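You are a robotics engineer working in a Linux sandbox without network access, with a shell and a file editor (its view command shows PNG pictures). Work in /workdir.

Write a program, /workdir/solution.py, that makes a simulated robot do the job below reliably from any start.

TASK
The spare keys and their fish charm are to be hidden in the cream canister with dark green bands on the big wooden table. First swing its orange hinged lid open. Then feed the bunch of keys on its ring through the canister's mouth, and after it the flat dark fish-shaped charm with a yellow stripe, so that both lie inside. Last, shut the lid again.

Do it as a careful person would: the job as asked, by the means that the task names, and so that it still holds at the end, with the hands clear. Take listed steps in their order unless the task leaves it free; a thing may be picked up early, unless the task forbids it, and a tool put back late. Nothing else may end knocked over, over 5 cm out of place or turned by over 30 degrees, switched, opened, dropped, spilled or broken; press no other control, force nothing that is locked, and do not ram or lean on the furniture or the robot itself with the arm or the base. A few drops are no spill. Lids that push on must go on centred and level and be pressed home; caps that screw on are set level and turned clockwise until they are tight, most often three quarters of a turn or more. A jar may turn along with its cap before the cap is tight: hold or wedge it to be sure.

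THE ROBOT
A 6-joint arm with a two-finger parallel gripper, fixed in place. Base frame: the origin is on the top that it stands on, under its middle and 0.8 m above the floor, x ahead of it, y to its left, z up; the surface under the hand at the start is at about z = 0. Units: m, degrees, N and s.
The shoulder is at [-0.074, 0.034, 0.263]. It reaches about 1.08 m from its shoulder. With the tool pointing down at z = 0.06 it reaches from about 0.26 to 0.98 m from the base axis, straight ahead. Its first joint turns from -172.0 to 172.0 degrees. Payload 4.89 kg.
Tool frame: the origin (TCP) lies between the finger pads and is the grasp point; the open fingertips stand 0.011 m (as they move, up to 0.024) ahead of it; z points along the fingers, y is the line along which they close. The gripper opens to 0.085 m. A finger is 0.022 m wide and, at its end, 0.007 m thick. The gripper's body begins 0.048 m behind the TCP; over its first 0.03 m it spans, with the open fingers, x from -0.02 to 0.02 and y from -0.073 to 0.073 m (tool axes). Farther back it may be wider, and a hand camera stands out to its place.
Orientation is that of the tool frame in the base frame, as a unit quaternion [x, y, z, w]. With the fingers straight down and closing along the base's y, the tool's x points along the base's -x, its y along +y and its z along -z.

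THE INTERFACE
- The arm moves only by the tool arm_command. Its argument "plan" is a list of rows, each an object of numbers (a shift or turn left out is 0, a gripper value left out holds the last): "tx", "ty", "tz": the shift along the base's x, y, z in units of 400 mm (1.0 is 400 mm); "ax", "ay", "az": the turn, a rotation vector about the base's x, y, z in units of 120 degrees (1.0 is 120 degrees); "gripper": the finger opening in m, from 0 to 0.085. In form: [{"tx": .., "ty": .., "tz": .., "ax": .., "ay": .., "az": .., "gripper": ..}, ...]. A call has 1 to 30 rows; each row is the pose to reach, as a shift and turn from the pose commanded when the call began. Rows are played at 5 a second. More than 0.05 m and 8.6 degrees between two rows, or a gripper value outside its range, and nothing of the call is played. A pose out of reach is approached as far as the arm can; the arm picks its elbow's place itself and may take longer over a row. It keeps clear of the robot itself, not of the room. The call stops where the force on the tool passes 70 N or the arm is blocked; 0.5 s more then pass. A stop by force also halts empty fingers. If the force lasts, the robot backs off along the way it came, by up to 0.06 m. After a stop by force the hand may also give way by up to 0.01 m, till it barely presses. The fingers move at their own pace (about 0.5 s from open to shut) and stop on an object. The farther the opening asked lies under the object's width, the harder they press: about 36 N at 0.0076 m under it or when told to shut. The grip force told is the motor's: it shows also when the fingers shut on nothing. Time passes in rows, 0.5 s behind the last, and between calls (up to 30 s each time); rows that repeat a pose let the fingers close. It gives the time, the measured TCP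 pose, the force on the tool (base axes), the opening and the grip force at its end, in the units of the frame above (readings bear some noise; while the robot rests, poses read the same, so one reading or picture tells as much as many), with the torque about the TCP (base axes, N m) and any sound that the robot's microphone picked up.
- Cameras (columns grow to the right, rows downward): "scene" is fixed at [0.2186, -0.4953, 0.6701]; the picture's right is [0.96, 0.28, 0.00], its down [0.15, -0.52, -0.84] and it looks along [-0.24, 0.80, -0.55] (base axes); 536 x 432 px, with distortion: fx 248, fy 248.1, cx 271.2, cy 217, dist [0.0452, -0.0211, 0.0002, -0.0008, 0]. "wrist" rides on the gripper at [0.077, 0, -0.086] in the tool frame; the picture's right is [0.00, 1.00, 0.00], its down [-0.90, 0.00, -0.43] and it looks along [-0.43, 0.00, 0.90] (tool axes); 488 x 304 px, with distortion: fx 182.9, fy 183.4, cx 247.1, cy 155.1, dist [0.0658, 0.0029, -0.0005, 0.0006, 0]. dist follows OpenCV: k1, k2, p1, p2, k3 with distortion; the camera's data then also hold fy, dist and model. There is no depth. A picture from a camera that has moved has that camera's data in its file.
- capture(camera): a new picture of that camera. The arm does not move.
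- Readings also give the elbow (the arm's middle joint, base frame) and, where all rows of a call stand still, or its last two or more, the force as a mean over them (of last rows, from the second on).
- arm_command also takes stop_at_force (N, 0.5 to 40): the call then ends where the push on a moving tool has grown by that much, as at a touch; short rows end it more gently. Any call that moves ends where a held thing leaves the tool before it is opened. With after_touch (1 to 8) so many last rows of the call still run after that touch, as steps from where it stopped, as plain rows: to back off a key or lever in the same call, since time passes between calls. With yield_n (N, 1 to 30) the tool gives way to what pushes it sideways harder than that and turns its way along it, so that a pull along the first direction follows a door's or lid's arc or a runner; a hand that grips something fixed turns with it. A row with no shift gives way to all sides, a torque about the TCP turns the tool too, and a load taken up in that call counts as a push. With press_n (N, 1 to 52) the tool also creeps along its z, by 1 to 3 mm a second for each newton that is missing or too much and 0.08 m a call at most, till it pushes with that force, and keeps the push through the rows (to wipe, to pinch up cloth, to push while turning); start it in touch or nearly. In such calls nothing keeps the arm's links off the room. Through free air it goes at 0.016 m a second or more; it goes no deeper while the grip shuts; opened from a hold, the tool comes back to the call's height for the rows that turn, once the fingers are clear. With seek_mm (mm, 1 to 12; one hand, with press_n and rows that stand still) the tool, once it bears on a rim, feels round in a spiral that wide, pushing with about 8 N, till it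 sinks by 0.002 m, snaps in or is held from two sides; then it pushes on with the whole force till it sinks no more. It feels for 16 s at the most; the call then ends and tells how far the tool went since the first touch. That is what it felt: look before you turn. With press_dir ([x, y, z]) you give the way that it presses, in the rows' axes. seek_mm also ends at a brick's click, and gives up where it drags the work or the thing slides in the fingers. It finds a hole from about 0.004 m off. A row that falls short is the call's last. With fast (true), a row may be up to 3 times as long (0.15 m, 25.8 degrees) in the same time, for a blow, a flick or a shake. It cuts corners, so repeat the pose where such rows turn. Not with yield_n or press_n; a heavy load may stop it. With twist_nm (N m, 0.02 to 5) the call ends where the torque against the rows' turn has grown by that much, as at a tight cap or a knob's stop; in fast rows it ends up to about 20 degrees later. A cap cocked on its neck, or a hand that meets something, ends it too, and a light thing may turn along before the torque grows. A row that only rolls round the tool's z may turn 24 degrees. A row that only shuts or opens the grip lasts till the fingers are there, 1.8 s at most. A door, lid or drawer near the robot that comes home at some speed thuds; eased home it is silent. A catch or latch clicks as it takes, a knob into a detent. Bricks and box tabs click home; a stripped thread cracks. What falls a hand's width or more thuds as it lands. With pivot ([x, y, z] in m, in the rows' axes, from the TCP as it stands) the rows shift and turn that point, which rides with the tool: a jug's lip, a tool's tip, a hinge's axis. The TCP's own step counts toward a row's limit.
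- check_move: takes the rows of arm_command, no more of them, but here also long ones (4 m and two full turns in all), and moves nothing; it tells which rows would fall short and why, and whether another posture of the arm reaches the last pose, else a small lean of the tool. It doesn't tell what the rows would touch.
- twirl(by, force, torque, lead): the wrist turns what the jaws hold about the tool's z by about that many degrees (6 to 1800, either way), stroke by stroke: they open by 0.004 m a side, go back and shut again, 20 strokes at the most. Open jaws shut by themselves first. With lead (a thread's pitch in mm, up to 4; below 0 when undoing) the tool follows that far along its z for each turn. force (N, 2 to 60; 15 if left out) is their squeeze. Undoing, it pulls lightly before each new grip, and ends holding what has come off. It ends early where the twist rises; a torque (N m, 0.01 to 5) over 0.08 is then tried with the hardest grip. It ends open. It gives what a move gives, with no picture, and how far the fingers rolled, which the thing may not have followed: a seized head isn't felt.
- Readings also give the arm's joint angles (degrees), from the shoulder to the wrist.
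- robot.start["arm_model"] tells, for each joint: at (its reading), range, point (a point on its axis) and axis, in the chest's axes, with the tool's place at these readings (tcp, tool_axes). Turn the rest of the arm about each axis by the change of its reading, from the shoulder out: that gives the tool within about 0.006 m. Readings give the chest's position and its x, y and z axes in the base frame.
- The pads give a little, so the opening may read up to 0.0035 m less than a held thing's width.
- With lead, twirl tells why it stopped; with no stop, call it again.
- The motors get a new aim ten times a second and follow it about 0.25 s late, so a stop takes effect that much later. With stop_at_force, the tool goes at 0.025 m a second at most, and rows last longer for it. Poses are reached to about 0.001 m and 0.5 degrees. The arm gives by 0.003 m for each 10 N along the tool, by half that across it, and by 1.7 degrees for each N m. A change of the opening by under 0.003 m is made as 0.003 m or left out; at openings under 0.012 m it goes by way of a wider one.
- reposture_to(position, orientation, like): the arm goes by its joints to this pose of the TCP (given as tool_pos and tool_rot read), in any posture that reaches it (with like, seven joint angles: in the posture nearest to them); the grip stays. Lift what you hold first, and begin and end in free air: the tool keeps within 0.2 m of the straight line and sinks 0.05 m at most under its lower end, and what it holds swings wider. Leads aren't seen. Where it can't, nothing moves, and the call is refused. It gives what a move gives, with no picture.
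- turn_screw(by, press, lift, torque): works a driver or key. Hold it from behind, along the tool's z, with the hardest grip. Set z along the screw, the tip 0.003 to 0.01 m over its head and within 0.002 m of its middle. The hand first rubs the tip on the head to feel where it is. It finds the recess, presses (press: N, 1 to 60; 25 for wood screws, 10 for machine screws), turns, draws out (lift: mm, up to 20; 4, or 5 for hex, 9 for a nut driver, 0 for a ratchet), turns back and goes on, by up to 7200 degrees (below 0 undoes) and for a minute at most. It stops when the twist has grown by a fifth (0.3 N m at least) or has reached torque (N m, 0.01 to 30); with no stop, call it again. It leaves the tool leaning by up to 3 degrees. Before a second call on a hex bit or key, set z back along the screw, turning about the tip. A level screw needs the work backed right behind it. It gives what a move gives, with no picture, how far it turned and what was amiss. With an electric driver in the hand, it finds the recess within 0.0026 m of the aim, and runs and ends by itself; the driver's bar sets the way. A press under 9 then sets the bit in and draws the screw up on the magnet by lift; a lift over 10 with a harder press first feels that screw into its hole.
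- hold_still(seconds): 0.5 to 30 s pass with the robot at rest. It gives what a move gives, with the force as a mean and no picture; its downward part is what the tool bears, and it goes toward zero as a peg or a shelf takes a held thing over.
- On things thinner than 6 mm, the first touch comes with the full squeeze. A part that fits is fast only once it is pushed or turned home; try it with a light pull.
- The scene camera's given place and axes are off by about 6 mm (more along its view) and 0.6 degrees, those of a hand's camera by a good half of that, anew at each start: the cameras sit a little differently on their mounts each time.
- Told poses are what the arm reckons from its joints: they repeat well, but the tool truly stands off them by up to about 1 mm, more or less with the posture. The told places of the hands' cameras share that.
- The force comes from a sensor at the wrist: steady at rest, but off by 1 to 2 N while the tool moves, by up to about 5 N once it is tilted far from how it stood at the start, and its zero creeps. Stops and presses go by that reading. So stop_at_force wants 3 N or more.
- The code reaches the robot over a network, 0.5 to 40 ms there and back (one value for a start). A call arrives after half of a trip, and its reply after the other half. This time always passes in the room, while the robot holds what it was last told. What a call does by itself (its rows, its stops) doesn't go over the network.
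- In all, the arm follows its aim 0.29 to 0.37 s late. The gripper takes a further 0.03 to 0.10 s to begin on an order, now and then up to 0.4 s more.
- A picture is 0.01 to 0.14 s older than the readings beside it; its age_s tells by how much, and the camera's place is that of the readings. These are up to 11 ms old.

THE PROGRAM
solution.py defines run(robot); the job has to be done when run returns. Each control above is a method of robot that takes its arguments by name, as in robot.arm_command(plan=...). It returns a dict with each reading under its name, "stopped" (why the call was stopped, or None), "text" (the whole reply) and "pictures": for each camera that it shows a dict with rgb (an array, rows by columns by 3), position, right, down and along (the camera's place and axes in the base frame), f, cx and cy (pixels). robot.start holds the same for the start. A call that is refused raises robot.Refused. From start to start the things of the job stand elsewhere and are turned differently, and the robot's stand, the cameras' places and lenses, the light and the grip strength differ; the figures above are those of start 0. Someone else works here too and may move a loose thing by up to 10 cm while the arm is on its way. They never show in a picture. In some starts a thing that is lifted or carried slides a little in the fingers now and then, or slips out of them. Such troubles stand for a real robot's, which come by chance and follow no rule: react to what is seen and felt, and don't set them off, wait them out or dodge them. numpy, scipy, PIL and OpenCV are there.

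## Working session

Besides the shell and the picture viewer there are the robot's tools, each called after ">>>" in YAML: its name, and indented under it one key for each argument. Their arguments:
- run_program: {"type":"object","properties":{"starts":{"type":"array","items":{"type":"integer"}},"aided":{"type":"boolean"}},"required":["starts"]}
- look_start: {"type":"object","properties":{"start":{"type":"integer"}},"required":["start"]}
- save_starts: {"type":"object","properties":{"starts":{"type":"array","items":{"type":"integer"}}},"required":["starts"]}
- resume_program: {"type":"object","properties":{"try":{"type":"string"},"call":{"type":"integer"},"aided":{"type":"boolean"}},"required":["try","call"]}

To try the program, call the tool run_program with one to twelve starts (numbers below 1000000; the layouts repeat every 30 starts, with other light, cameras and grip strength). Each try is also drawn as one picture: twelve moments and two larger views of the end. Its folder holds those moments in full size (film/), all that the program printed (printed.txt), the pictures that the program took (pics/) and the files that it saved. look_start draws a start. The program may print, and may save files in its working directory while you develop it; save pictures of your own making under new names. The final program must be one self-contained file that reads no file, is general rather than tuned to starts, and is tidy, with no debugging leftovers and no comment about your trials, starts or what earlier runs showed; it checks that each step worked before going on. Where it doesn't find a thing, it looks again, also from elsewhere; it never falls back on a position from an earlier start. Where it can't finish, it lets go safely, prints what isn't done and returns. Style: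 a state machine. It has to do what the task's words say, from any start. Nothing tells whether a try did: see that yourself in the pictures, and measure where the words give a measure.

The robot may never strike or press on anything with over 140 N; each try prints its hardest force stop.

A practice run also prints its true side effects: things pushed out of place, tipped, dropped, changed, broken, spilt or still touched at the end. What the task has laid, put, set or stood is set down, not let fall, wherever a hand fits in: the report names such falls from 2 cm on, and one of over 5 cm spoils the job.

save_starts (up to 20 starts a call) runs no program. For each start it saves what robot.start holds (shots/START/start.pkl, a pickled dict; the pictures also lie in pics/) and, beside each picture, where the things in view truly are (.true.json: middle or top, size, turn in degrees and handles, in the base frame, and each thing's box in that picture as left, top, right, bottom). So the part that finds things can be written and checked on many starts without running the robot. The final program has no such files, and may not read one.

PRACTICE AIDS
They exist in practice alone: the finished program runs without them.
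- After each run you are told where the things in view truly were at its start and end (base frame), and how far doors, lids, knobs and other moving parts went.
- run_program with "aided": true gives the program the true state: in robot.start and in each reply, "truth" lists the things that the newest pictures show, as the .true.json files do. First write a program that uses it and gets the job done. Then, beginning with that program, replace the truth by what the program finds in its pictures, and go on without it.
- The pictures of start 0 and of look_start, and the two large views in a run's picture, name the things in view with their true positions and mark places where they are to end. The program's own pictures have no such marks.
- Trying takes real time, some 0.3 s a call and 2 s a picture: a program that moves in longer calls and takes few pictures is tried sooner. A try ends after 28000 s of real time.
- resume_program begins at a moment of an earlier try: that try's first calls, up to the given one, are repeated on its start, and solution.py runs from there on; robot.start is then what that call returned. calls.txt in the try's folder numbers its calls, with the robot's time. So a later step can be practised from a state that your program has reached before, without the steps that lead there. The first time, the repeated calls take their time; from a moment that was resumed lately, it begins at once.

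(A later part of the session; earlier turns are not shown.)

View /workdir/pics/m_scene_0.png

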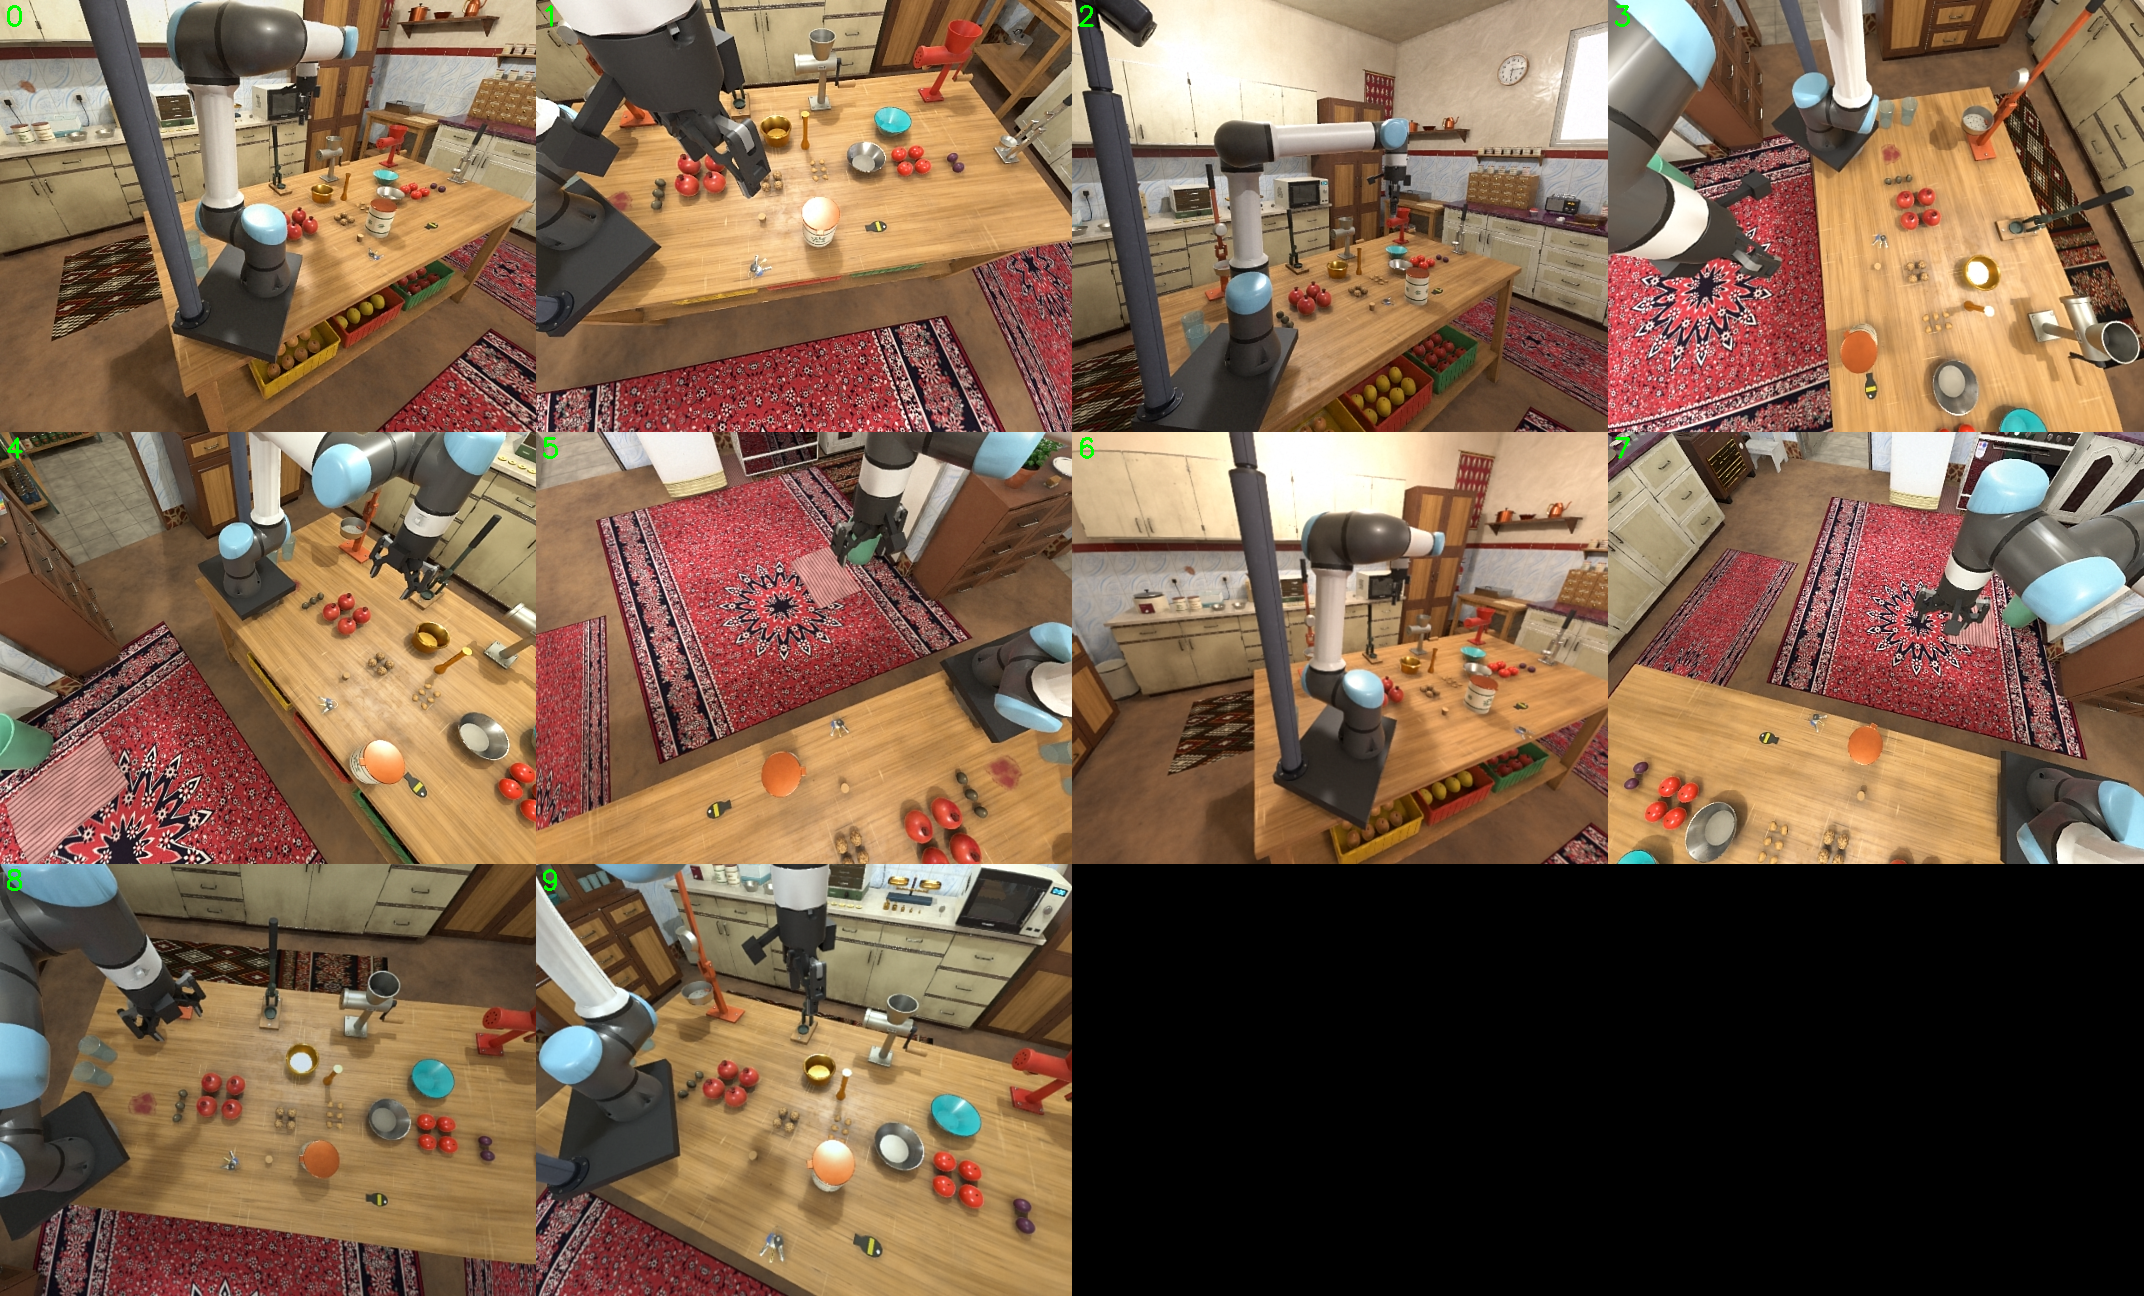

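View /workdir/pics/m_wrist_0.png

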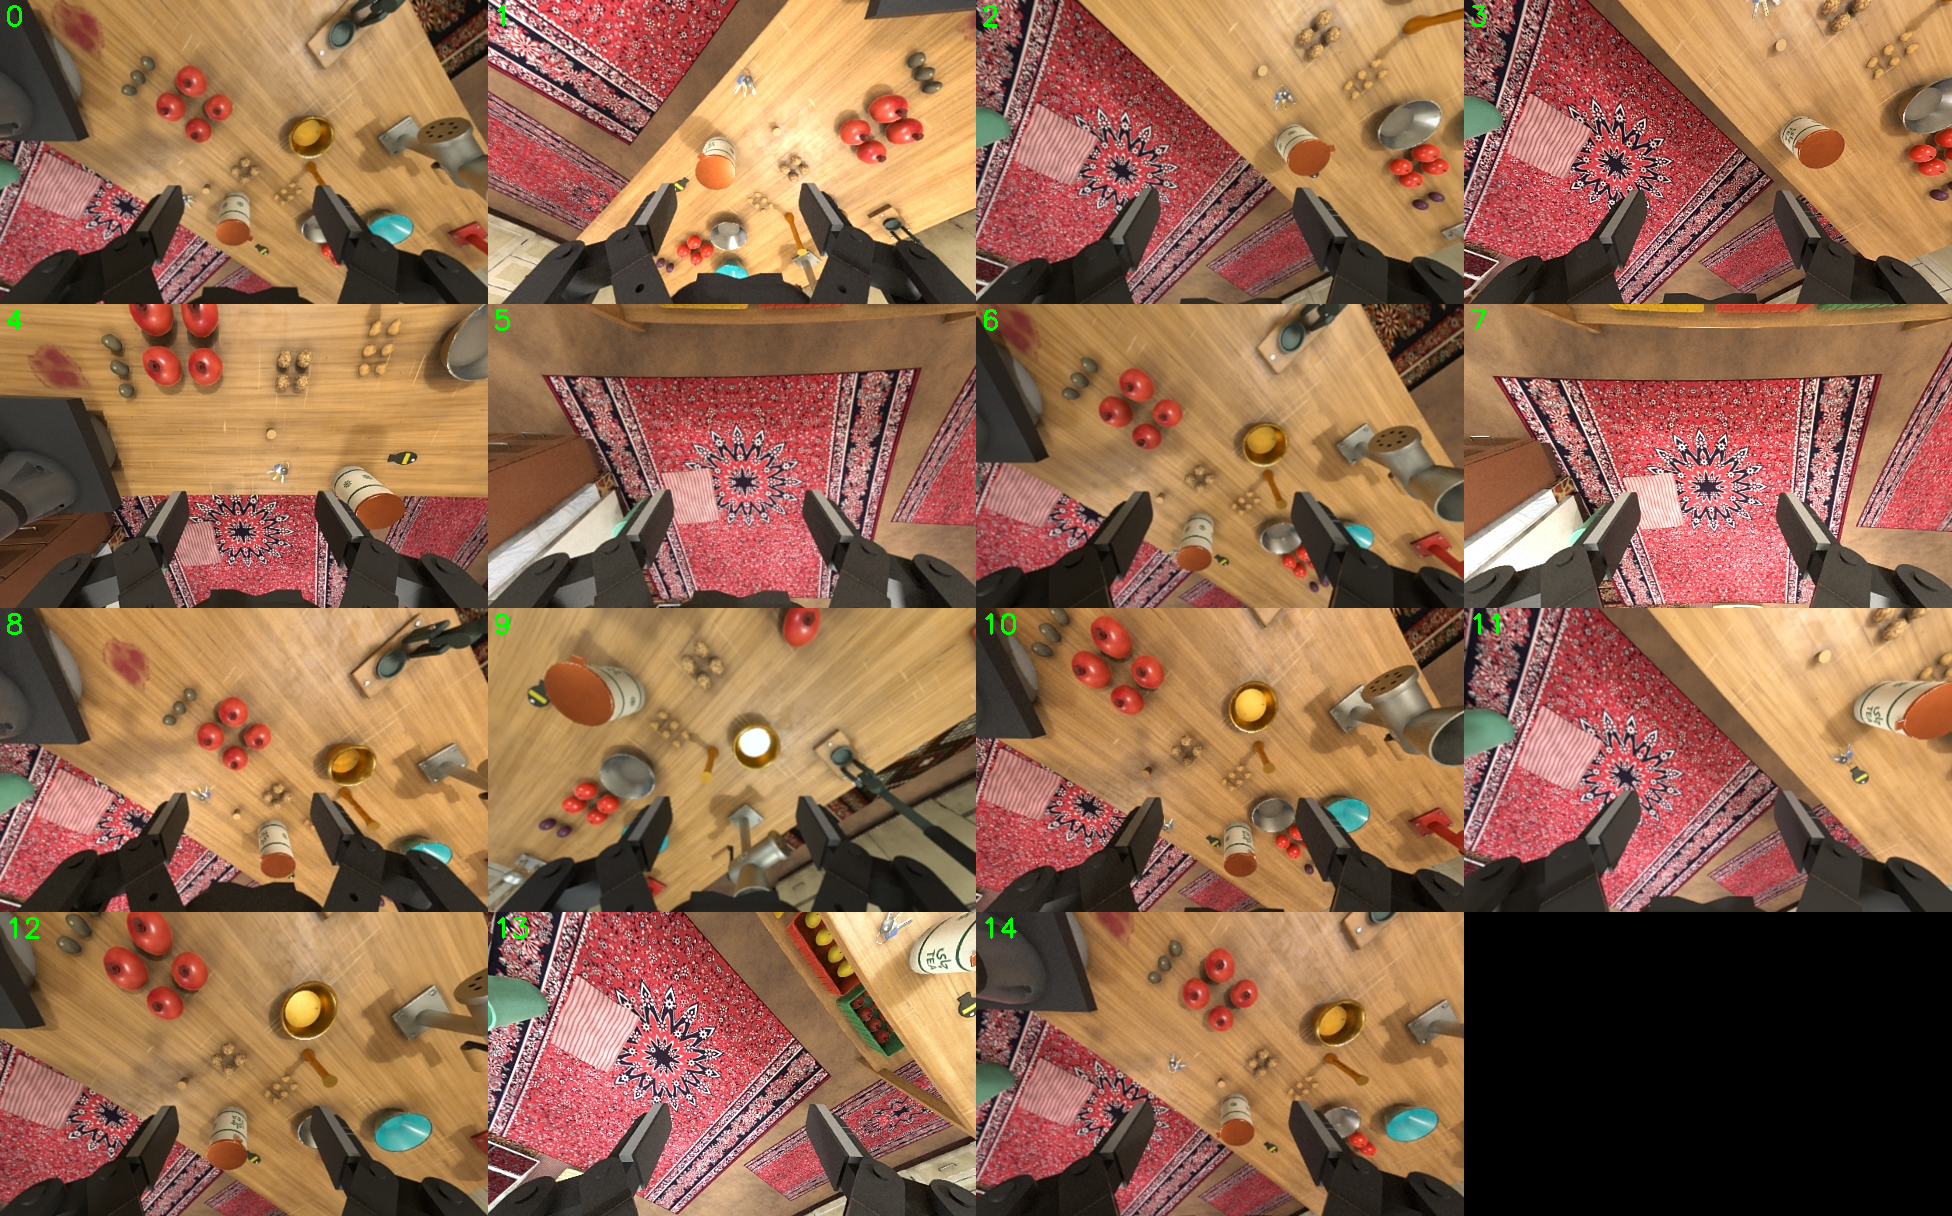

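View /workdir/pics/m_scene_20.png

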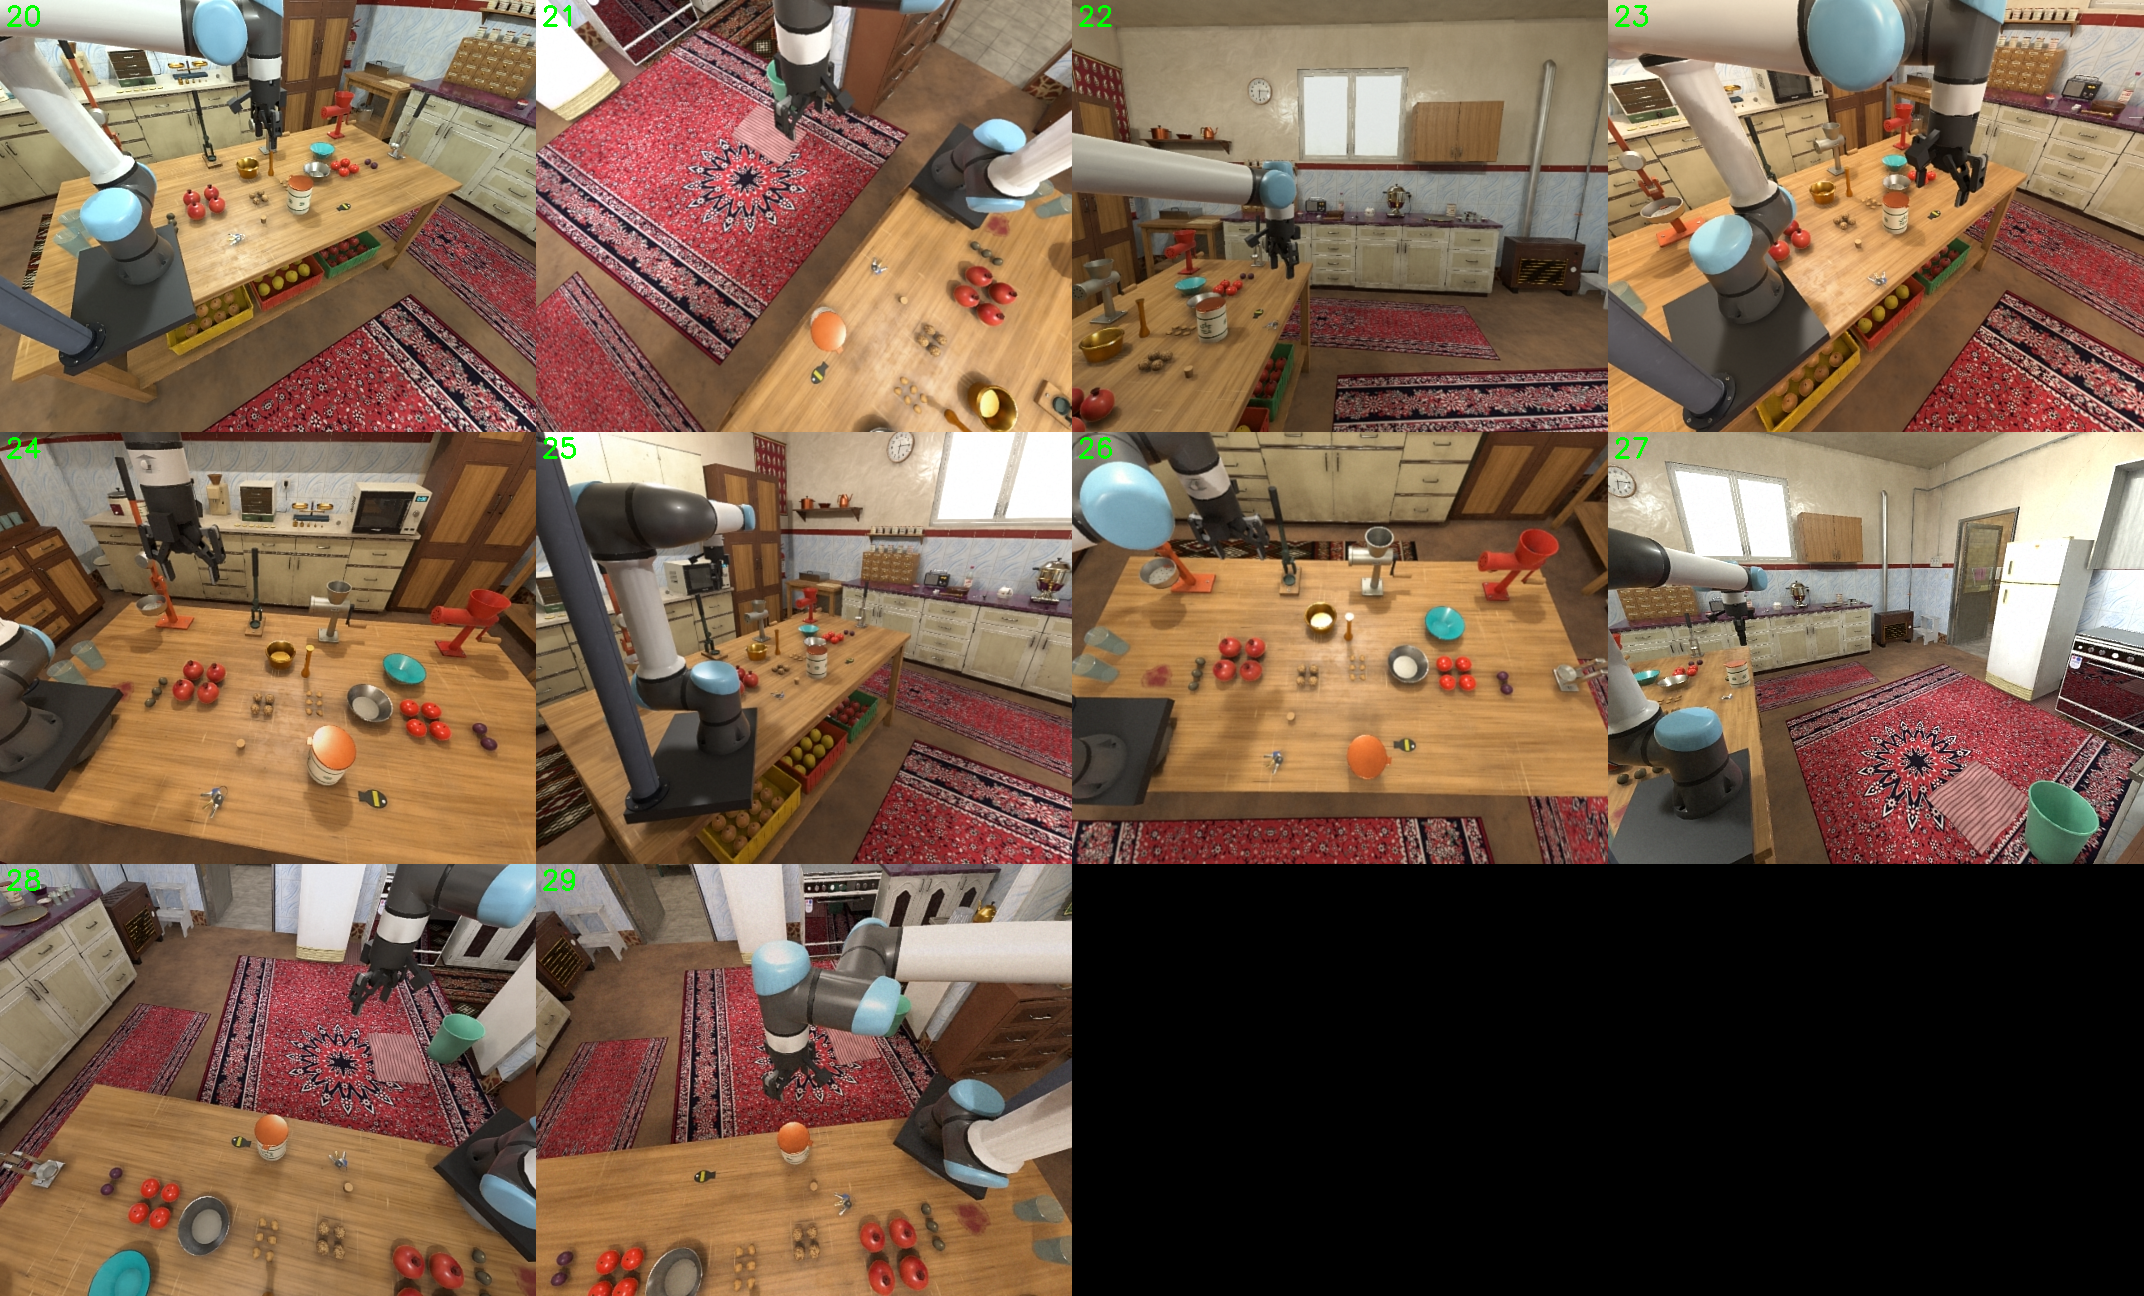

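```bash
cd /workdir; mkdir -p dev; cat > dev/base.py <<'E'
import numpy as np, cv2, pickle, math
from scipy.spatial.transform import Rotation as Rot, Slerp

def unit(v):
    v=np.asarray(v,float); return v/np.linalg.norm(v)
def frame(z, x):
    z=unit(z); x=np.asarray(x,float); x=unit(x-z*(x@z)); return np.column_stack([x,np.cross(z,x),z])
class Arm:
    def __init__(s, robot):
        s.r=robot; s.take(robot.start, True); s.truth={}
        s.note(robot.start)
    def note(s,rep):
        for t in rep.get('truth',[]) or []: s.truth[t['name']]=t
    def take(s,rep,sync):
        s.last=rep
        s.p=np.array(rep['tool_pos']); s.R=Rot.from_quat(rep['tool_rot']).as_matrix()
        if sync: s.cp=s.p.copy(); s.cR=s.R.copy()
    def rows(s,poses,step=0.045,turn=8.0):
        out=[]; p0,R0=s.cp,s.cR
        for p,R in poses:
            rv=Rot.from_matrix(R@R0.T).as_rotvec()
            n=max(1,int(np.ceil(max(np.linalg.norm(p-p0)/step,np.degrees(np.linalg.norm(rv))/turn))))
            for i in range(1,n+1):
                out.append((p0+(p-p0)*i/n,Rot.from_rotvec(rv*i/n).as_matrix()@R0))
            p0,R0=p,R
        return out
    def plan(s,rows,grip=None):
        pl=[]
        for p,R in rows:
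            d=(p-s.cp)/0.4; a=np.degrees(Rot.from_matrix(R@s.cR.T).as_rotvec())/120
            row=dict(tx=d[0],ty=d[1],tz=d[2],ax=a[0],ay=a[1],az=a[2])
            if grip is not None: row['gripper']=grip
            pl.append({k:float(v) for k,v in row.items()})
        return pl
    def go(s,poses,grip=None,step=0.045,turn=8.0,hold=0,**kw):
        rows=s.rows([(np.asarray(p,float),R) for p,R in poses],step,turn)
        rows+= [rows[-1]]*hold
        for i in range(0,len(rows),30):
            ch=rows[i:i+30]
            rep=s.r.arm_command(plan=s.plan(ch,grip),**kw)
            s.note(rep)
            s.take(rep,bool(rep['stopped']))
            if rep['stopped']: 
                print('STOP',rep['stopped']); break
            s.cp,s.cR=ch[-1]
        return rep
    def cap(s,c='wrist'):
        rep=s.r.capture(camera=c); s.note(rep); return rep['pictures'][c]
CAM=np.array([0.077,0,-0.086]); CAMZ=unit([-0.43,0,0.903])
def look_pose(target,dist,heading,pitch):
    """camera looks along heading (rad) pitched down by pitch (deg) at target"""
    h=np.array([np.cos(heading),np.sin(heading),0]); pr=np.radians(pitch)
    al=h*np.cos(pr)+np.array([0,0,-np.sin(pr)])
    right=np.cross(al,[0,0,1]) if pitch<89 else np.cross(h,[0,0,1]); right=np.cross(h,[0,0,1])
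    down=np.cross(al,right)
    C=np.column_stack([right,down,al])
    Ct=np.column_stack([[0,1,0],np.cross(CAMZ,[0,1,0]),CAMZ])
    R=C@Ct.T
    return np.asarray(target)-al*dist-R@CAM,R
E
cat dev/base.py > solution.py; cat >> solution.py <<'E'
def run(robot):
    a=Arm(robot); T=dict(a.truth)
    c=np.array(T['tea canister']['centre']); k=np.array(T['bunch of keys']['centre']); f=np.array(T['fish magnet']['centre'])
    def down(yaw): return frame([0,0,-1],[np.cos(yaw),np.sin(yaw),0])
    R=down(np.pi)
    rep=a.go([(np.r_[k[:2],0.3],R)]); print(rep['text'], list(rep.keys()), list(rep.get('pictures',{})))
    a.go([(np.r_[k[:2],0.10],R)]); a.cap()
    a.go([(np.r_[k[:2],0.04],R)]); a.cap()
    a.go([(np.r_[k[:2],0.25],R)])
    a.go([(np.r_[c[:2],0.25],R)]); a.cap()
    a.go([(np.r_[c[:2],0.17],R)]); a.cap()
    a.go([(np.r_[c[:2]+[-0.08,0],0.17],R)]); a.cap()
    a.go([(np.r_[c[:2]+[-0.09,0],0.09],R)]); a.cap(); a.cap('scene')
    a.go([(np.r_[c[:2]+[-0.09,0],0.25],R)])
    a.go([(np.r_[f[:2],0.25],R)])
    a.go([(np.r_[f[:2],0.10],R)]); a.cap()
    rep=a.go([(np.r_[f[:2],0.04],R)]); a.cap()
    print(rep['text'])
    print(robot.check_move(plan=[dict(tx=1.0)])['text'])
E
```

```text
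(no output)
```

>>> run_program:
  starts: [20]
  aided: true

```text
start 20: the program ran to its end; ended at 18 s after 22 calls; force stops 0; side effects: none; picture: runs/004_start20/film.png
truly, at the start (base frame, m): tea canister lid middle [0.659, 0.098, 0.134], turned to -0.0 degrees (shut 0.0, open 110.0); bunch of keys middle [0.345, 0.046, 0.003], turned 166.0 degrees; tea canister middle [0.659, 0.097, 0.065], turned -169.0 degrees; fish magnet middle [0.843, 0.0, 0.003], turned 180.0 degrees; cork middle [0.48, 0.08, 0.015], turned 180.0 degrees; walnut middle [0.5, 0.2, 0.016], turned 173.0 degrees; walnut middle [0.543, 0.2, 0.016], turned 123.0 degrees; walnut middle [0.5, 0.245, 0.015], turned 13.0 degrees; pomegranate middle [0.33, 0.229, 0.034], turned -111.0 degrees; walnut middle [0.543, 0.245, 0.016], turned -10.0 degrees
truly, at the end (base frame, m): tea canister lid middle [0.659, 0.098, 0.134], turned to -0.0 degrees (shut 0.0, open 110.0); bunch of keys middle [0.345, 0.046, 0.003], turned 166.0 degrees; tea canister middle [0.659, 0.097, 0.065], turned -169.0 degrees; fish magnet middle [0.843, 0.0, 0.003], turned 180.0 degrees; steel catch bowl middle [0.87, 0.26, 0.023], turned 104.0 degrees; walnut middle [0.543, 0.2, 0.016], turned 123.0 degrees; cork middle [0.48, 0.08, 0.015], turned 180.0 degrees; walnut middle [0.543, 0.245, 0.016], turned -10.0 degrees; walnut middle [0.5, 0.2, 0.016], turned 173.0 degrees; plum middle [1.201, 0.18, 0.018], turned 11.0 degrees; brass pestle middle [0.665, 0.38, 0.075], turned -180.0 degrees; walnut middle [0.5, 0.245, 0.015], turned 13.0 degrees
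truly, parts that move: tea canister lid turns from 0 (shut) to 110 (open) degrees: -0 at the start, -0 to -0 on the way, -0 at the end
t: 1.4
tool_pos: [0.3445, 0.0461, 0.2997]
tool_rot: [0.001, 1.0, 0.001, 0.002]
contact_force: [0.3, 0.0, 0.5]
torque: [0.01, 0.05, 0.0]
opening: 0.0852
gripper_force: 0.0
joint angles: [-18.7, -32.7, 0.0, 134.3, 101.8, 89.9, -18.6]
elbow: [-0.1551, 0.0801, 0.621]
joints allow a turn about the tool's z of: [190.0, -150.0]
chest position: [0.0002, -0.0, 0.2631]
chest axes: [[1.0, 0.0, 0.0], [0.0, 1.0, 0.0], [0.0, 0.0, 1.0]] ['stopped', 'text', 't', 'tool_pos', 'tool_rot', 'contact_force', 'torque', 'opening', 'gripper_force', 'joint angles', 'elbow', "joints allow a turn about the tool's z of", 'chest position', 'chest axes', 'truth', 'pictures'] []
t: 17.6
tool_pos: [0.8431, 0.0003, 0.0399]
tool_rot: [0.001, 1.0, 0.0, 0.0]
contact_force: [-0.4, -0.2, 0.7]
torque: [0.03, -0.07, 0.01]
opening: 0.0852
gripper_force: 0.0
joint angles: [-9.8, 55.3, 0.0, 69.4, 124.6, 90.0, -9.7]
elbow: [0.4051, -0.053, 0.5051]
joints allow a turn about the tool's z of: [180.0, -160.0]
chest position: [0.0002, -0.0, 0.2631]
chest axes: [[1.0, 0.0, 0.0], [0.0, 1.0, 0.0], [0.0, 0.0, 1.0]]
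would fall short: row 1 (row 1: joint 3 at its end (1 is at the shoulder); short by 0.256 m and 0.0 degrees; no clear posture reaches the last pose from here)
```

```bash
cd /workdir; ls -R runs/004_start20 | head -60; cat runs/004_start20/calls.txt | head -30; cat > dev/mont.py <<'E'
import sys, cv2, numpy as np
def mont(files,out,n=3,scale=1.0,crop=None):
    ims=[]
    for f in files:
        im=cv2.imread(f) if isinstance(f,str) else f
        if crop: im=im[crop[1]:crop[3],crop[0]:crop[2]]
        im=cv2.resize(im,None,fx=scale,fy=scale,interpolation=cv2.INTER_CUBIC)
        if isinstance(f,str): cv2.putText(im,f.split('/')[-1][:9],(3,14),0,0.5,(0,255,0),1)
        ims.append(im)
    H=max(i.shape[0] for i in ims); W=max(i.shape[1] for i in ims)
    ims=[cv2.copyMakeBorder(i,0,H-i.shape[0],0,W-i.shape[1],0) for i in ims]
    while len(ims)%n: ims.append(np.zeros_like(ims[0]))
    cv2.imwrite(out,np.vstack([np.hstack(ims[i:i+n]) for i in range(0,len(ims),n)]))
if __name__=='__main__':
    mont(sys.argv[4:],sys.argv[1],int(sys.argv[2]),float(sys.argv[3]))
E
python3 dev/mont.py pics/a.png 3 1.4 $(ls runs/004_start20/pics/*wrist.png | tail -8)
```

```text
runs/004_start20:
calls.txt
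film
film.png
pics
printed.txt
solution.py

runs/004_start20/film:
00_0s.png
01_0s.png
02_6s.png
03_6s.png
04_12s.png
05_12s.png
06_12s.png
07_12s.png
08_18s.png
09_18s.png
10_18s.png
11_18s.png

runs/004_start20/pics:
000_scene.json
000_scene.png
000_wrist.json
000_wrist.png
003_wrist.json
003_wrist.png
005_wrist.json
005_wrist.png
009_wrist.json
009_wrist.png
011_wrist.json
011_wrist.png
013_wrist.json
013_wrist.png
016_wrist.json
016_wrist.png
017_scene.json
017_scene.png
021_wrist.json
021_wrist.png
024_wrist.json
024_wrist.png
1 1.4 s arm_command
2 3.1 s arm_command
3 3.1 s capture
4 4.2 s arm_command
5 4.2 s capture
6 5.9 s arm_command
7 8.2 s arm_command
8 8.3 s capture
9 9.3 s arm_command
10 9.4 s capture
11 10.4 s arm_command
12 10.4 s capture
13 11.5 s arm_command
14 11.5 s capture
15 11.6 s capture
16 13.0 s arm_command
17 15.1 s arm_command
18 16.5 s arm_command
19 16.5 s capture
20 17.6 s arm_command
21 17.6 s capture
22 17.7 s check_move
```

View /workdir/pics/a.png

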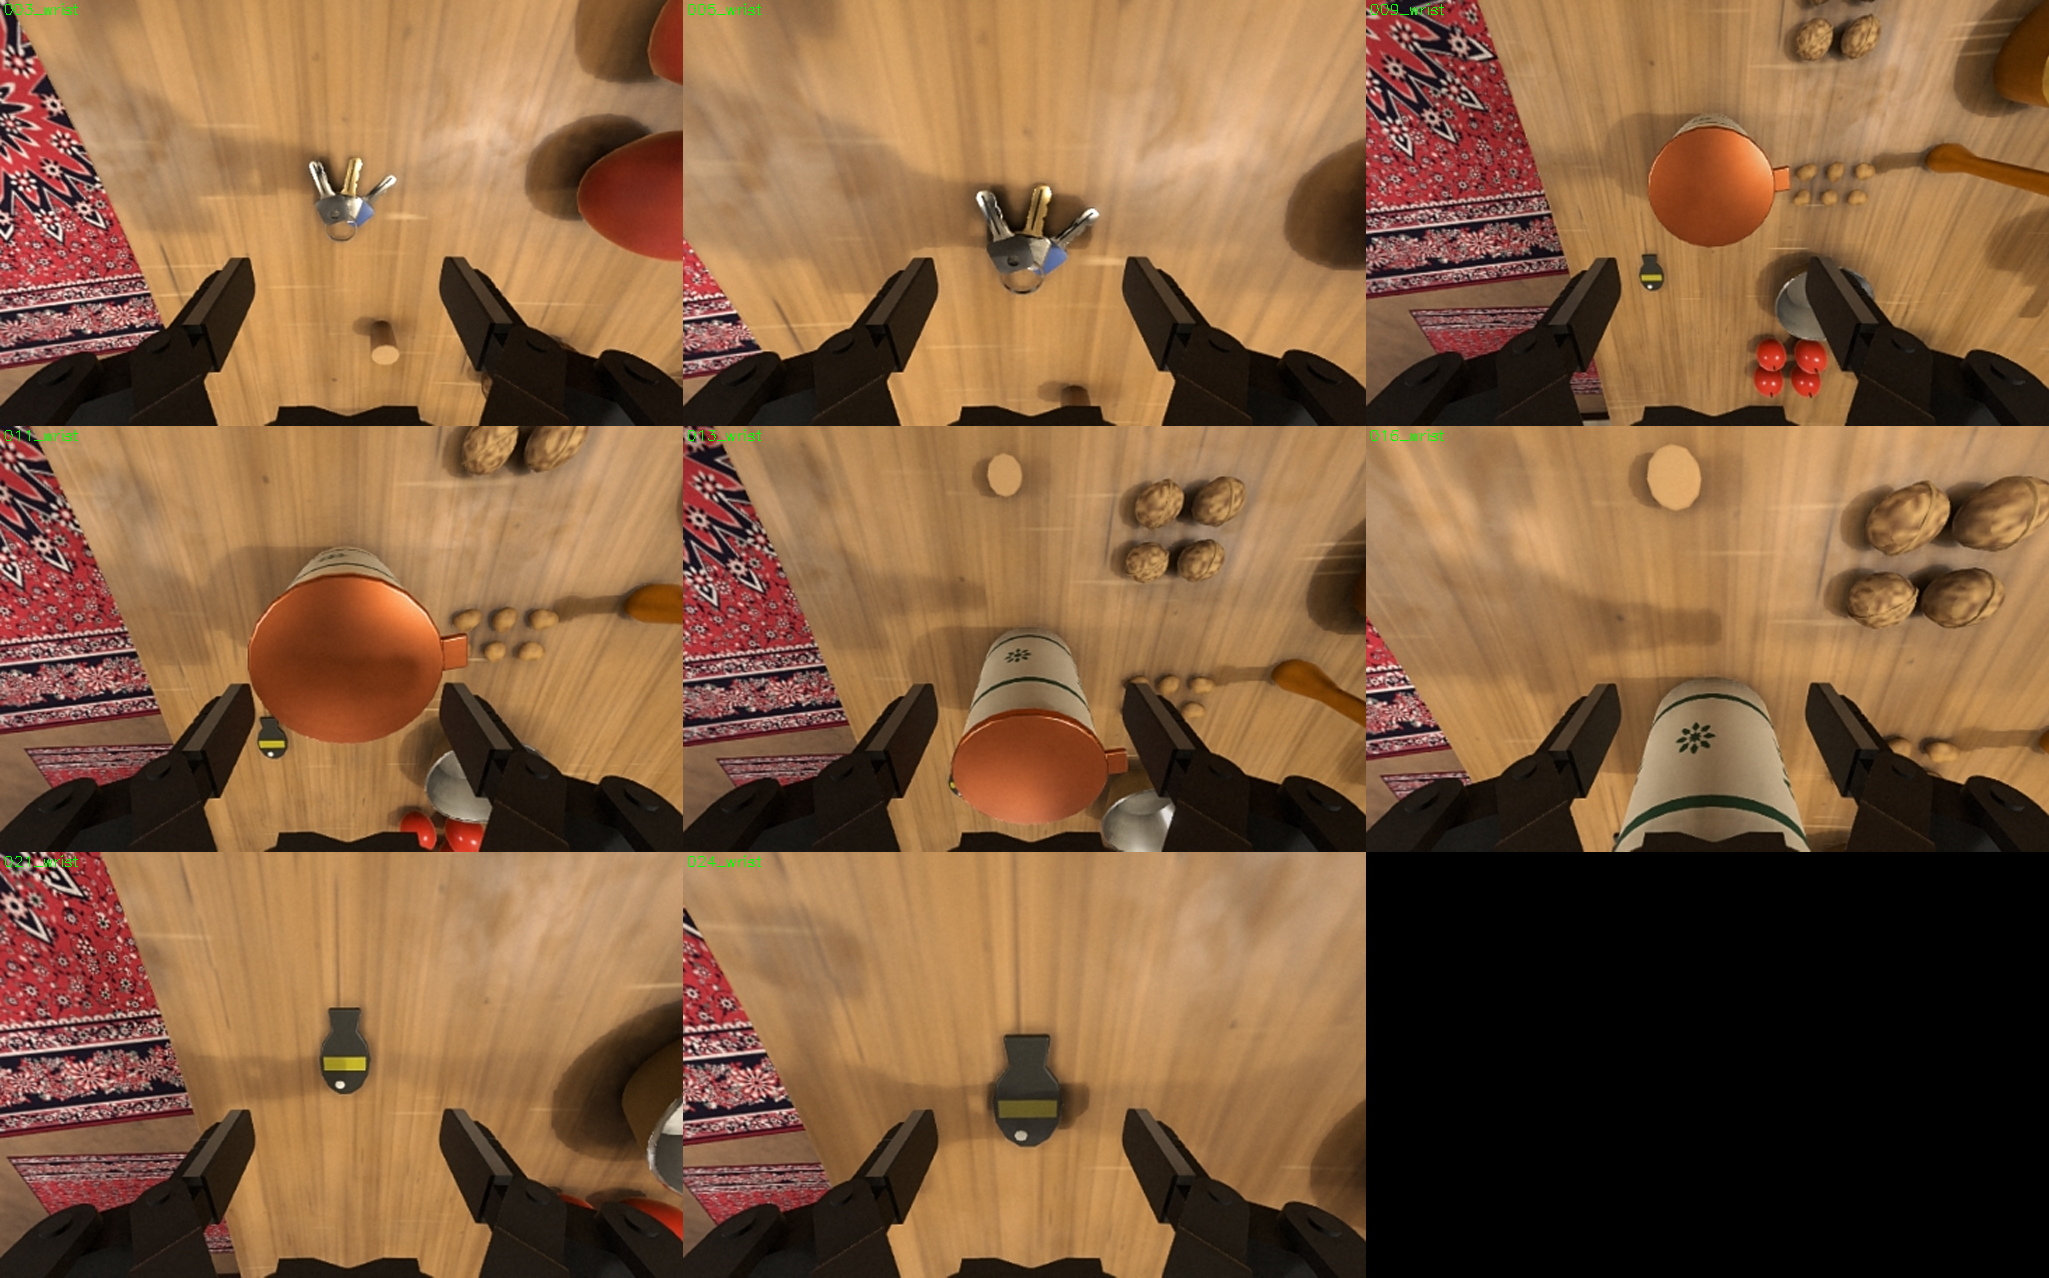

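```bash
cd /workdir; cat > dev/vis.py <<'E'
import numpy as np, cv2, json
def load(path):
    d=json.load(open(path.replace('.png','.json')))
    d={k:(np.array(v) if isinstance(v,list) else v) for k,v in d.items()}
    d['rgb']=cv2.imread(path)[:,:,::-1].copy(); return d
def project(pic,P):
    P=np.asarray(P,float)-pic['position']
    x=P@pic['right']; y=P@pic['down']; z=P@pic['along']
    z=np.where(z>1e-3,z,np.nan); x=x/z; y=y/z
    k1,k2,p1,p2,k3=pic['dist']; r2=x*x+y*y; g=1+k1*r2+k2*r2*r2+k3*r2**3
    u=x*g+2*p1*x*y+p2*(r2+2*x*x); v=y*g+p1*(r2+2*y*y)+2*p2*x*y
    return np.stack([pic['cx']+pic['f']*u,pic['cy']+pic['fy']*v],-1)
def ortho(pic,c,half,res,yaw=0.0):
    """image x = along yaw, image y = -left"""
    n=int(round(half/res)); g=(np.arange(-n,n+1))*res
    ex=np.array([np.cos(yaw),np.sin(yaw),0]); ey=np.array([-np.sin(yaw),np.cos(yaw),0])
    P=np.asarray(c)+g[None,:,None]*ex-g[:,None,None]*ey
    uv=np.nan_to_num(project(pic,P),nan=-99).astype(np.float32)
    return cv2.remap(pic['rgb'],uv[...,0],uv[...,1],cv2.INTER_CUBIC)
def grid(im,res,step=0.01):
    im=im[:,:,::-1].copy(); n=im.shape[0]//2; o=im.copy()
    for i in range(-20,21):
        q=int(round(n+i*step/res))
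        cv2.line(o,(q,0),(q,2*n),(255,255,0) if i else (0,0,255),1); cv2.line(o,(0,q),(2*n,q),(255,255,0) if i else (0,0,255),1)
    return cv2.addWeighted(im,0.75,o,0.25,0)
E
python3 - <<'E'
import sys; sys.path.insert(0,'/workdir/dev')
from vis import *; from mont import mont
d='/workdir/runs/004_start20/pics/'
r=0.0002
mont([grid(ortho(load(d+'005_wrist.png'),[0.345,0.046,0.004],0.05,r,np.radians(166)),r),
grid(ortho(load(d+'024_wrist.png'),[0.843,0,0.006],0.05,r,np.radians(180)),r),
grid(ortho(load(d+'011_wrist.png'),[0.659,0.097,0.137],0.075,0.0003,np.radians(-169-90)),0.0003)],'/workdir/pics/a.png',3)
E
cat dev/base.py > solution.py; cat >> solution.py <<'E'
def run(robot):
    a=Arm(robot); T=dict(a.truth)
    c=np.array(T['tea canister']['centre']); k=np.array(T['bunch of keys']['centre'])
    h=np.array(T['tea canister lid']['handles'][0]); pv=np.array(T['tea canister lid']['pivot'])
    # side views of the lid
    for tgt,dist,head,pitch in [(np.r_[c[:2],0.134],0.2,0.2,30),(np.r_[c[:2],0.134],0.2,0.2,10),(np.r_[c[:2],0.134],0.2,0.2+1.1,15),(np.r_[c[:2],0.134],0.2,0.2-1.0,15)]:
        p,R=look_pose(tgt,dist,head,pitch)
        # flip the tool so that the fingers are above the line of sight
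        print(p,R[:,2])
        a.go([(np.r_[p[:2],0.3],R)])
        rep=a.go([(p,R)]); print(rep['text']); a.cap(); a.cap('scene')
        a.go([(np.r_[p[:2],0.3],R)])
E
```

```text
(no output)
```

View /workdir/pics/a.png

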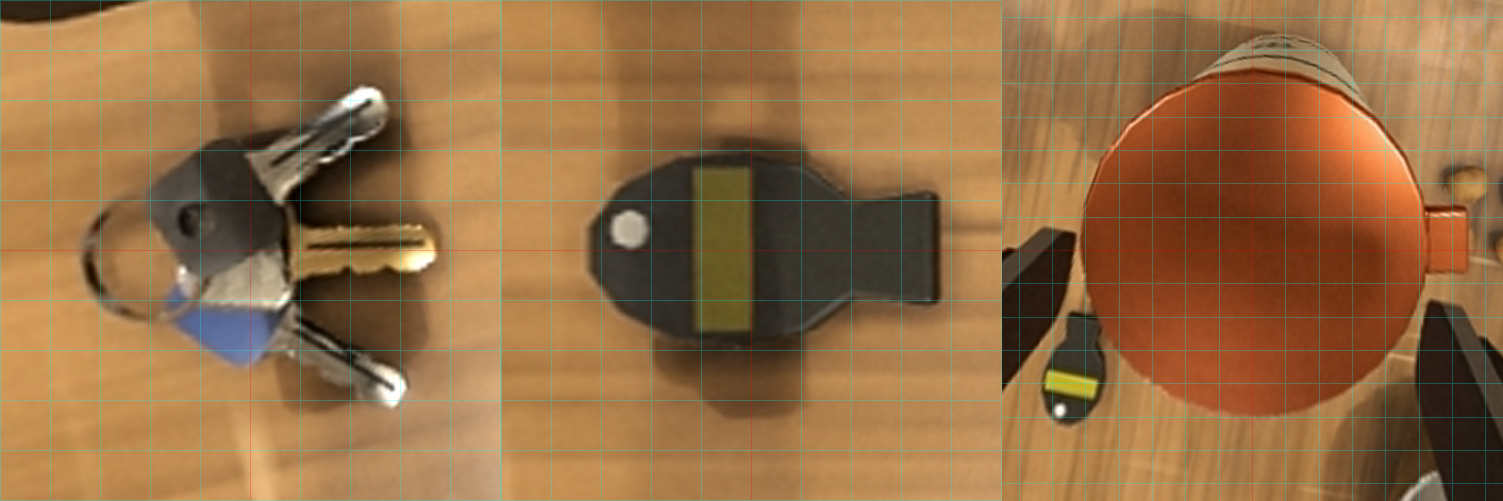

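```bash
cd /workdir; cat >> dev/base.py <<'E'
def look_flip(target,dist,heading,pitch):
    h=np.array([np.cos(heading),np.sin(heading),0]); pr=np.radians(pitch)
    al=h*np.cos(pr)+np.array([0,0,-np.sin(pr)])
    right=-np.cross(h,[0,0,1]); down=np.cross(al,right)
    C=np.column_stack([right,down,al])
    Ct=np.column_stack([[0,1,0],np.cross(CAMZ,[0,1,0]),CAMZ])
    R=C@Ct.T
    return np.asarray(target)-al*dist-R@CAM,R
def rot(axis,deg): return Rot.from_rotvec(unit(axis)*np.radians(deg)).as_matrix()
def st(a,tag=''):
    r=a.last; print(tag,'p',r['tool_pos'],'F',r['contact_force'],'T',r['torque'],'op',r['opening'],r['gripper_force'],r['stopped'], [l for l in r['text'].split('\n') if 'sound' in l or 'heard' in l])
def lid(a):
    a.cap(); t=a.truth; print('   lid',t['tea canister lid']['now'],'can',t['tea canister']['centre'],t['tea canister']['yaw'],t['tea canister']['tilt'])
E
cat dev/base.py > solution.py; cat >> solution.py <<'E'
def run(robot):
    a=Arm(robot); T=dict(a.truth)
    c=np.array(T['tea canister']['centre']); k=np.array(T['bunch of keys']['centre'])
    h=np.array(T['tea canister lid']['handles'][0]); pv=np.array(T['tea canister lid']['pivot'])
    yaw=np.radians(T['tea canister']['yaw']-90); u=np.array([np.cos(yaw),np.sin(yaw),0]); up=np.array([0,0,1.]); ax=np.cross(u,up)
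    for tgt,dist,head,pitch in [(np.r_[c[:2],0.134],0.16,0.2,2),(np.r_[c[:2],0.134],0.16,0.2+0.8,10)]:
        p,R=look_flip(tgt,dist,head,pitch)
        print(p,R[:,2])
        a.go([(np.r_[p[:2],0.3],R)])
        rep=a.go([(p,R)]); a.cap()
        a.go([(np.r_[p[:2],0.3],R)])
    c0=np.r_[c[:2],0.134]; piv=c0-0.054*u; piv[2]=0.131
    R=frame(-up,-u); R=rot(ax,-15)@R
    tip=c0+u*0.0655-up*0.006
    p=tip-R[:,2]*0.022
    a.go([(p+up*0.08,R)],grip=0.04); st(a); a.go([(p,R)],step=0.02); st(a); a.cap()
    a.go([(p,R)],grip=0.017,hold=3); st(a,'grip'); a.cap()
    for ang in (2,4,8,14,22,32,45):
        Q=rot(ax,ang); a.go([(piv+Q@(p-piv),Q@R)],turn=3,hold=2); st(a,ang)
    lid(a)
    a.go([(a.cp,a.cR)],grip=0.04,hold=4); st(a,'rel'); lid(a)
    robot.hold_still(seconds=3); lid(a); a.cap('scene')
E
```

```text
(no output)
```

>>> run_program:
  starts: [20]
  aided: true

```text
start 20: the program ran to its end; ended at 32 s after 26 calls; force stops 0; side effects: none; picture: runs/005_start20/film.png
truly, at the start (base frame, m): tea canister lid middle [0.659, 0.098, 0.134], turned to -0.0 degrees (shut 0.0, open 110.0); bunch of keys middle [0.345, 0.046, 0.003], turned 166.0 degrees; tea canister middle [0.659, 0.097, 0.065], turned -169.0 degrees; fish magnet middle [0.843, 0.0, 0.003], turned 180.0 degrees; cork middle [0.48, 0.08, 0.015], turned 180.0 degrees; walnut middle [0.5, 0.2, 0.016], turned 173.0 degrees; walnut middle [0.543, 0.2, 0.016], turned 123.0 degrees; walnut middle [0.5, 0.245, 0.015], turned 13.0 degrees; pomegranate middle [0.33, 0.229, 0.034], turned -111.0 degrees; walnut middle [0.543, 0.245, 0.016], turned -10.0 degrees
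truly, at the end (base frame, m): tea canister lid middle [0.662, 0.081, 0.171], turned to 45.1 degrees (shut 0.0, open 110.0); bunch of keys middle [0.345, 0.046, 0.003], turned 166.0 degrees; tea canister middle [0.659, 0.097, 0.065], turned -169.0 degrees; fish magnet middle [0.843, 0.0, 0.003], turned 180.0 degrees; walnut middle [0.543, 0.2, 0.016], turned 123.0 degrees; walnut middle [0.543, 0.245, 0.016], turned -10.0 degrees; walnut middle [0.5, 0.2, 0.016], turned 173.0 degrees; cork middle [0.48, 0.08, 0.015], turned 180.0 degrees; walnut middle [0.5, 0.245, 0.015], turned 13.0 degrees; brass pestle middle [0.665, 0.38, 0.075], turned -180.0 degrees; steel catch bowl middle [0.87, 0.26, 0.023], turned 104.0 degrees; brass mortar middle [0.56, 0.44, 0.031], turned -180.0 degrees; pomegranate middle [0.33, 0.229, 0.034], turned -111.0 degrees; ripe tomato middle [1.003, 0.2, 0.023], turned 164.0 degrees; pomegranate middle [0.331, 0.319, 0.034], turned 36.0 degrees; ripe tomato middle [1.003, 0.269, 0.024], turned 139.0 degrees
truly, parts that move: tea canister lid turns from 0 (shut) to 110 (open) degrees: -0 at the start, -0 to 45.4 on the way, 45.1 at the end
[0.61187519 0.08744733 0.16824492] [ 0.86961901  0.1762805  -0.46118105]
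[0.63584839 0.06094351 0.17460354] [ 0.44006913  0.68536706 -0.58018201]
 p [0.6459, 0.1667, 0.2302] F [-0.8, 0.3, 0.1] T [-0.05, -0.11, 0.03] op 0.0396 0.1 None []
 p [0.6459, 0.1667, 0.1487] F [-0.6, 0.4, 1.1] T [-0.05, -0.08, 0.04] op 0.0396 0.1 None []
grip p [0.6458, 0.1667, 0.149] F [-1.1, 0.3, 1.2] T [-0.07, -0.17, 0.0] op 0.02 17.2 None []
2 p [0.6459, 0.1663, 0.1533] F [-0.1, -0.5, 0.6] T [-0.02, -0.03, 0.04] op 0.02 17.6 None []
4 p [0.6455, 0.1655, 0.1577] F [-0.7, -0.4, -0.2] T [0.04, -0.02, 0.01] op 0.02 16.6 None []
8 p [0.6462, 0.1635, 0.1669] F [-0.5, -0.7, -0.3] T [-0.02, -0.07, 0.01] op 0.02 17.0 None []
14 p [0.647, 0.1591, 0.1791] F [-0.4, 0.0, 0.4] T [0.01, 0.04, -0.01] op 0.02 16.9 None []
22 p [0.6486, 0.151, 0.195] F [0.0, 0.6, -0.2] T [0.0, 0.05, 0.0] op 0.02 17.0 None []
32 p [0.6512, 0.1386, 0.2128] F [0.0, -0.1, 0.4] T [0.03, 0.05, -0.02] op 0.02 17.6 None []
45 p [0.6553, 0.118, 0.2329] F [0.0, -0.7, -1.2] T [0.22, 0.02, -0.06] op 0.02 17.6 None []
   lid 45.4 can [0.659, 0.097, 0.065] -169.0 0
rel p [0.6553, 0.118, 0.2328] F [0.4, -0.6, 0.1] T [0.12, 0.06, -0.03] op 0.04 0.0 None []
   lid 45.1 can [0.659, 0.097, 0.065] -169.0 0
   lid 45.1 can [0.659, 0.097, 0.065] -169.0 0
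```

```bash
cd /workdir; python3 dev/mont.py pics/a.png 3 1.3 $(ls runs/005_start20/pics/*wrist.png | tail -7 | head -6)
```

```text
(no output)
```

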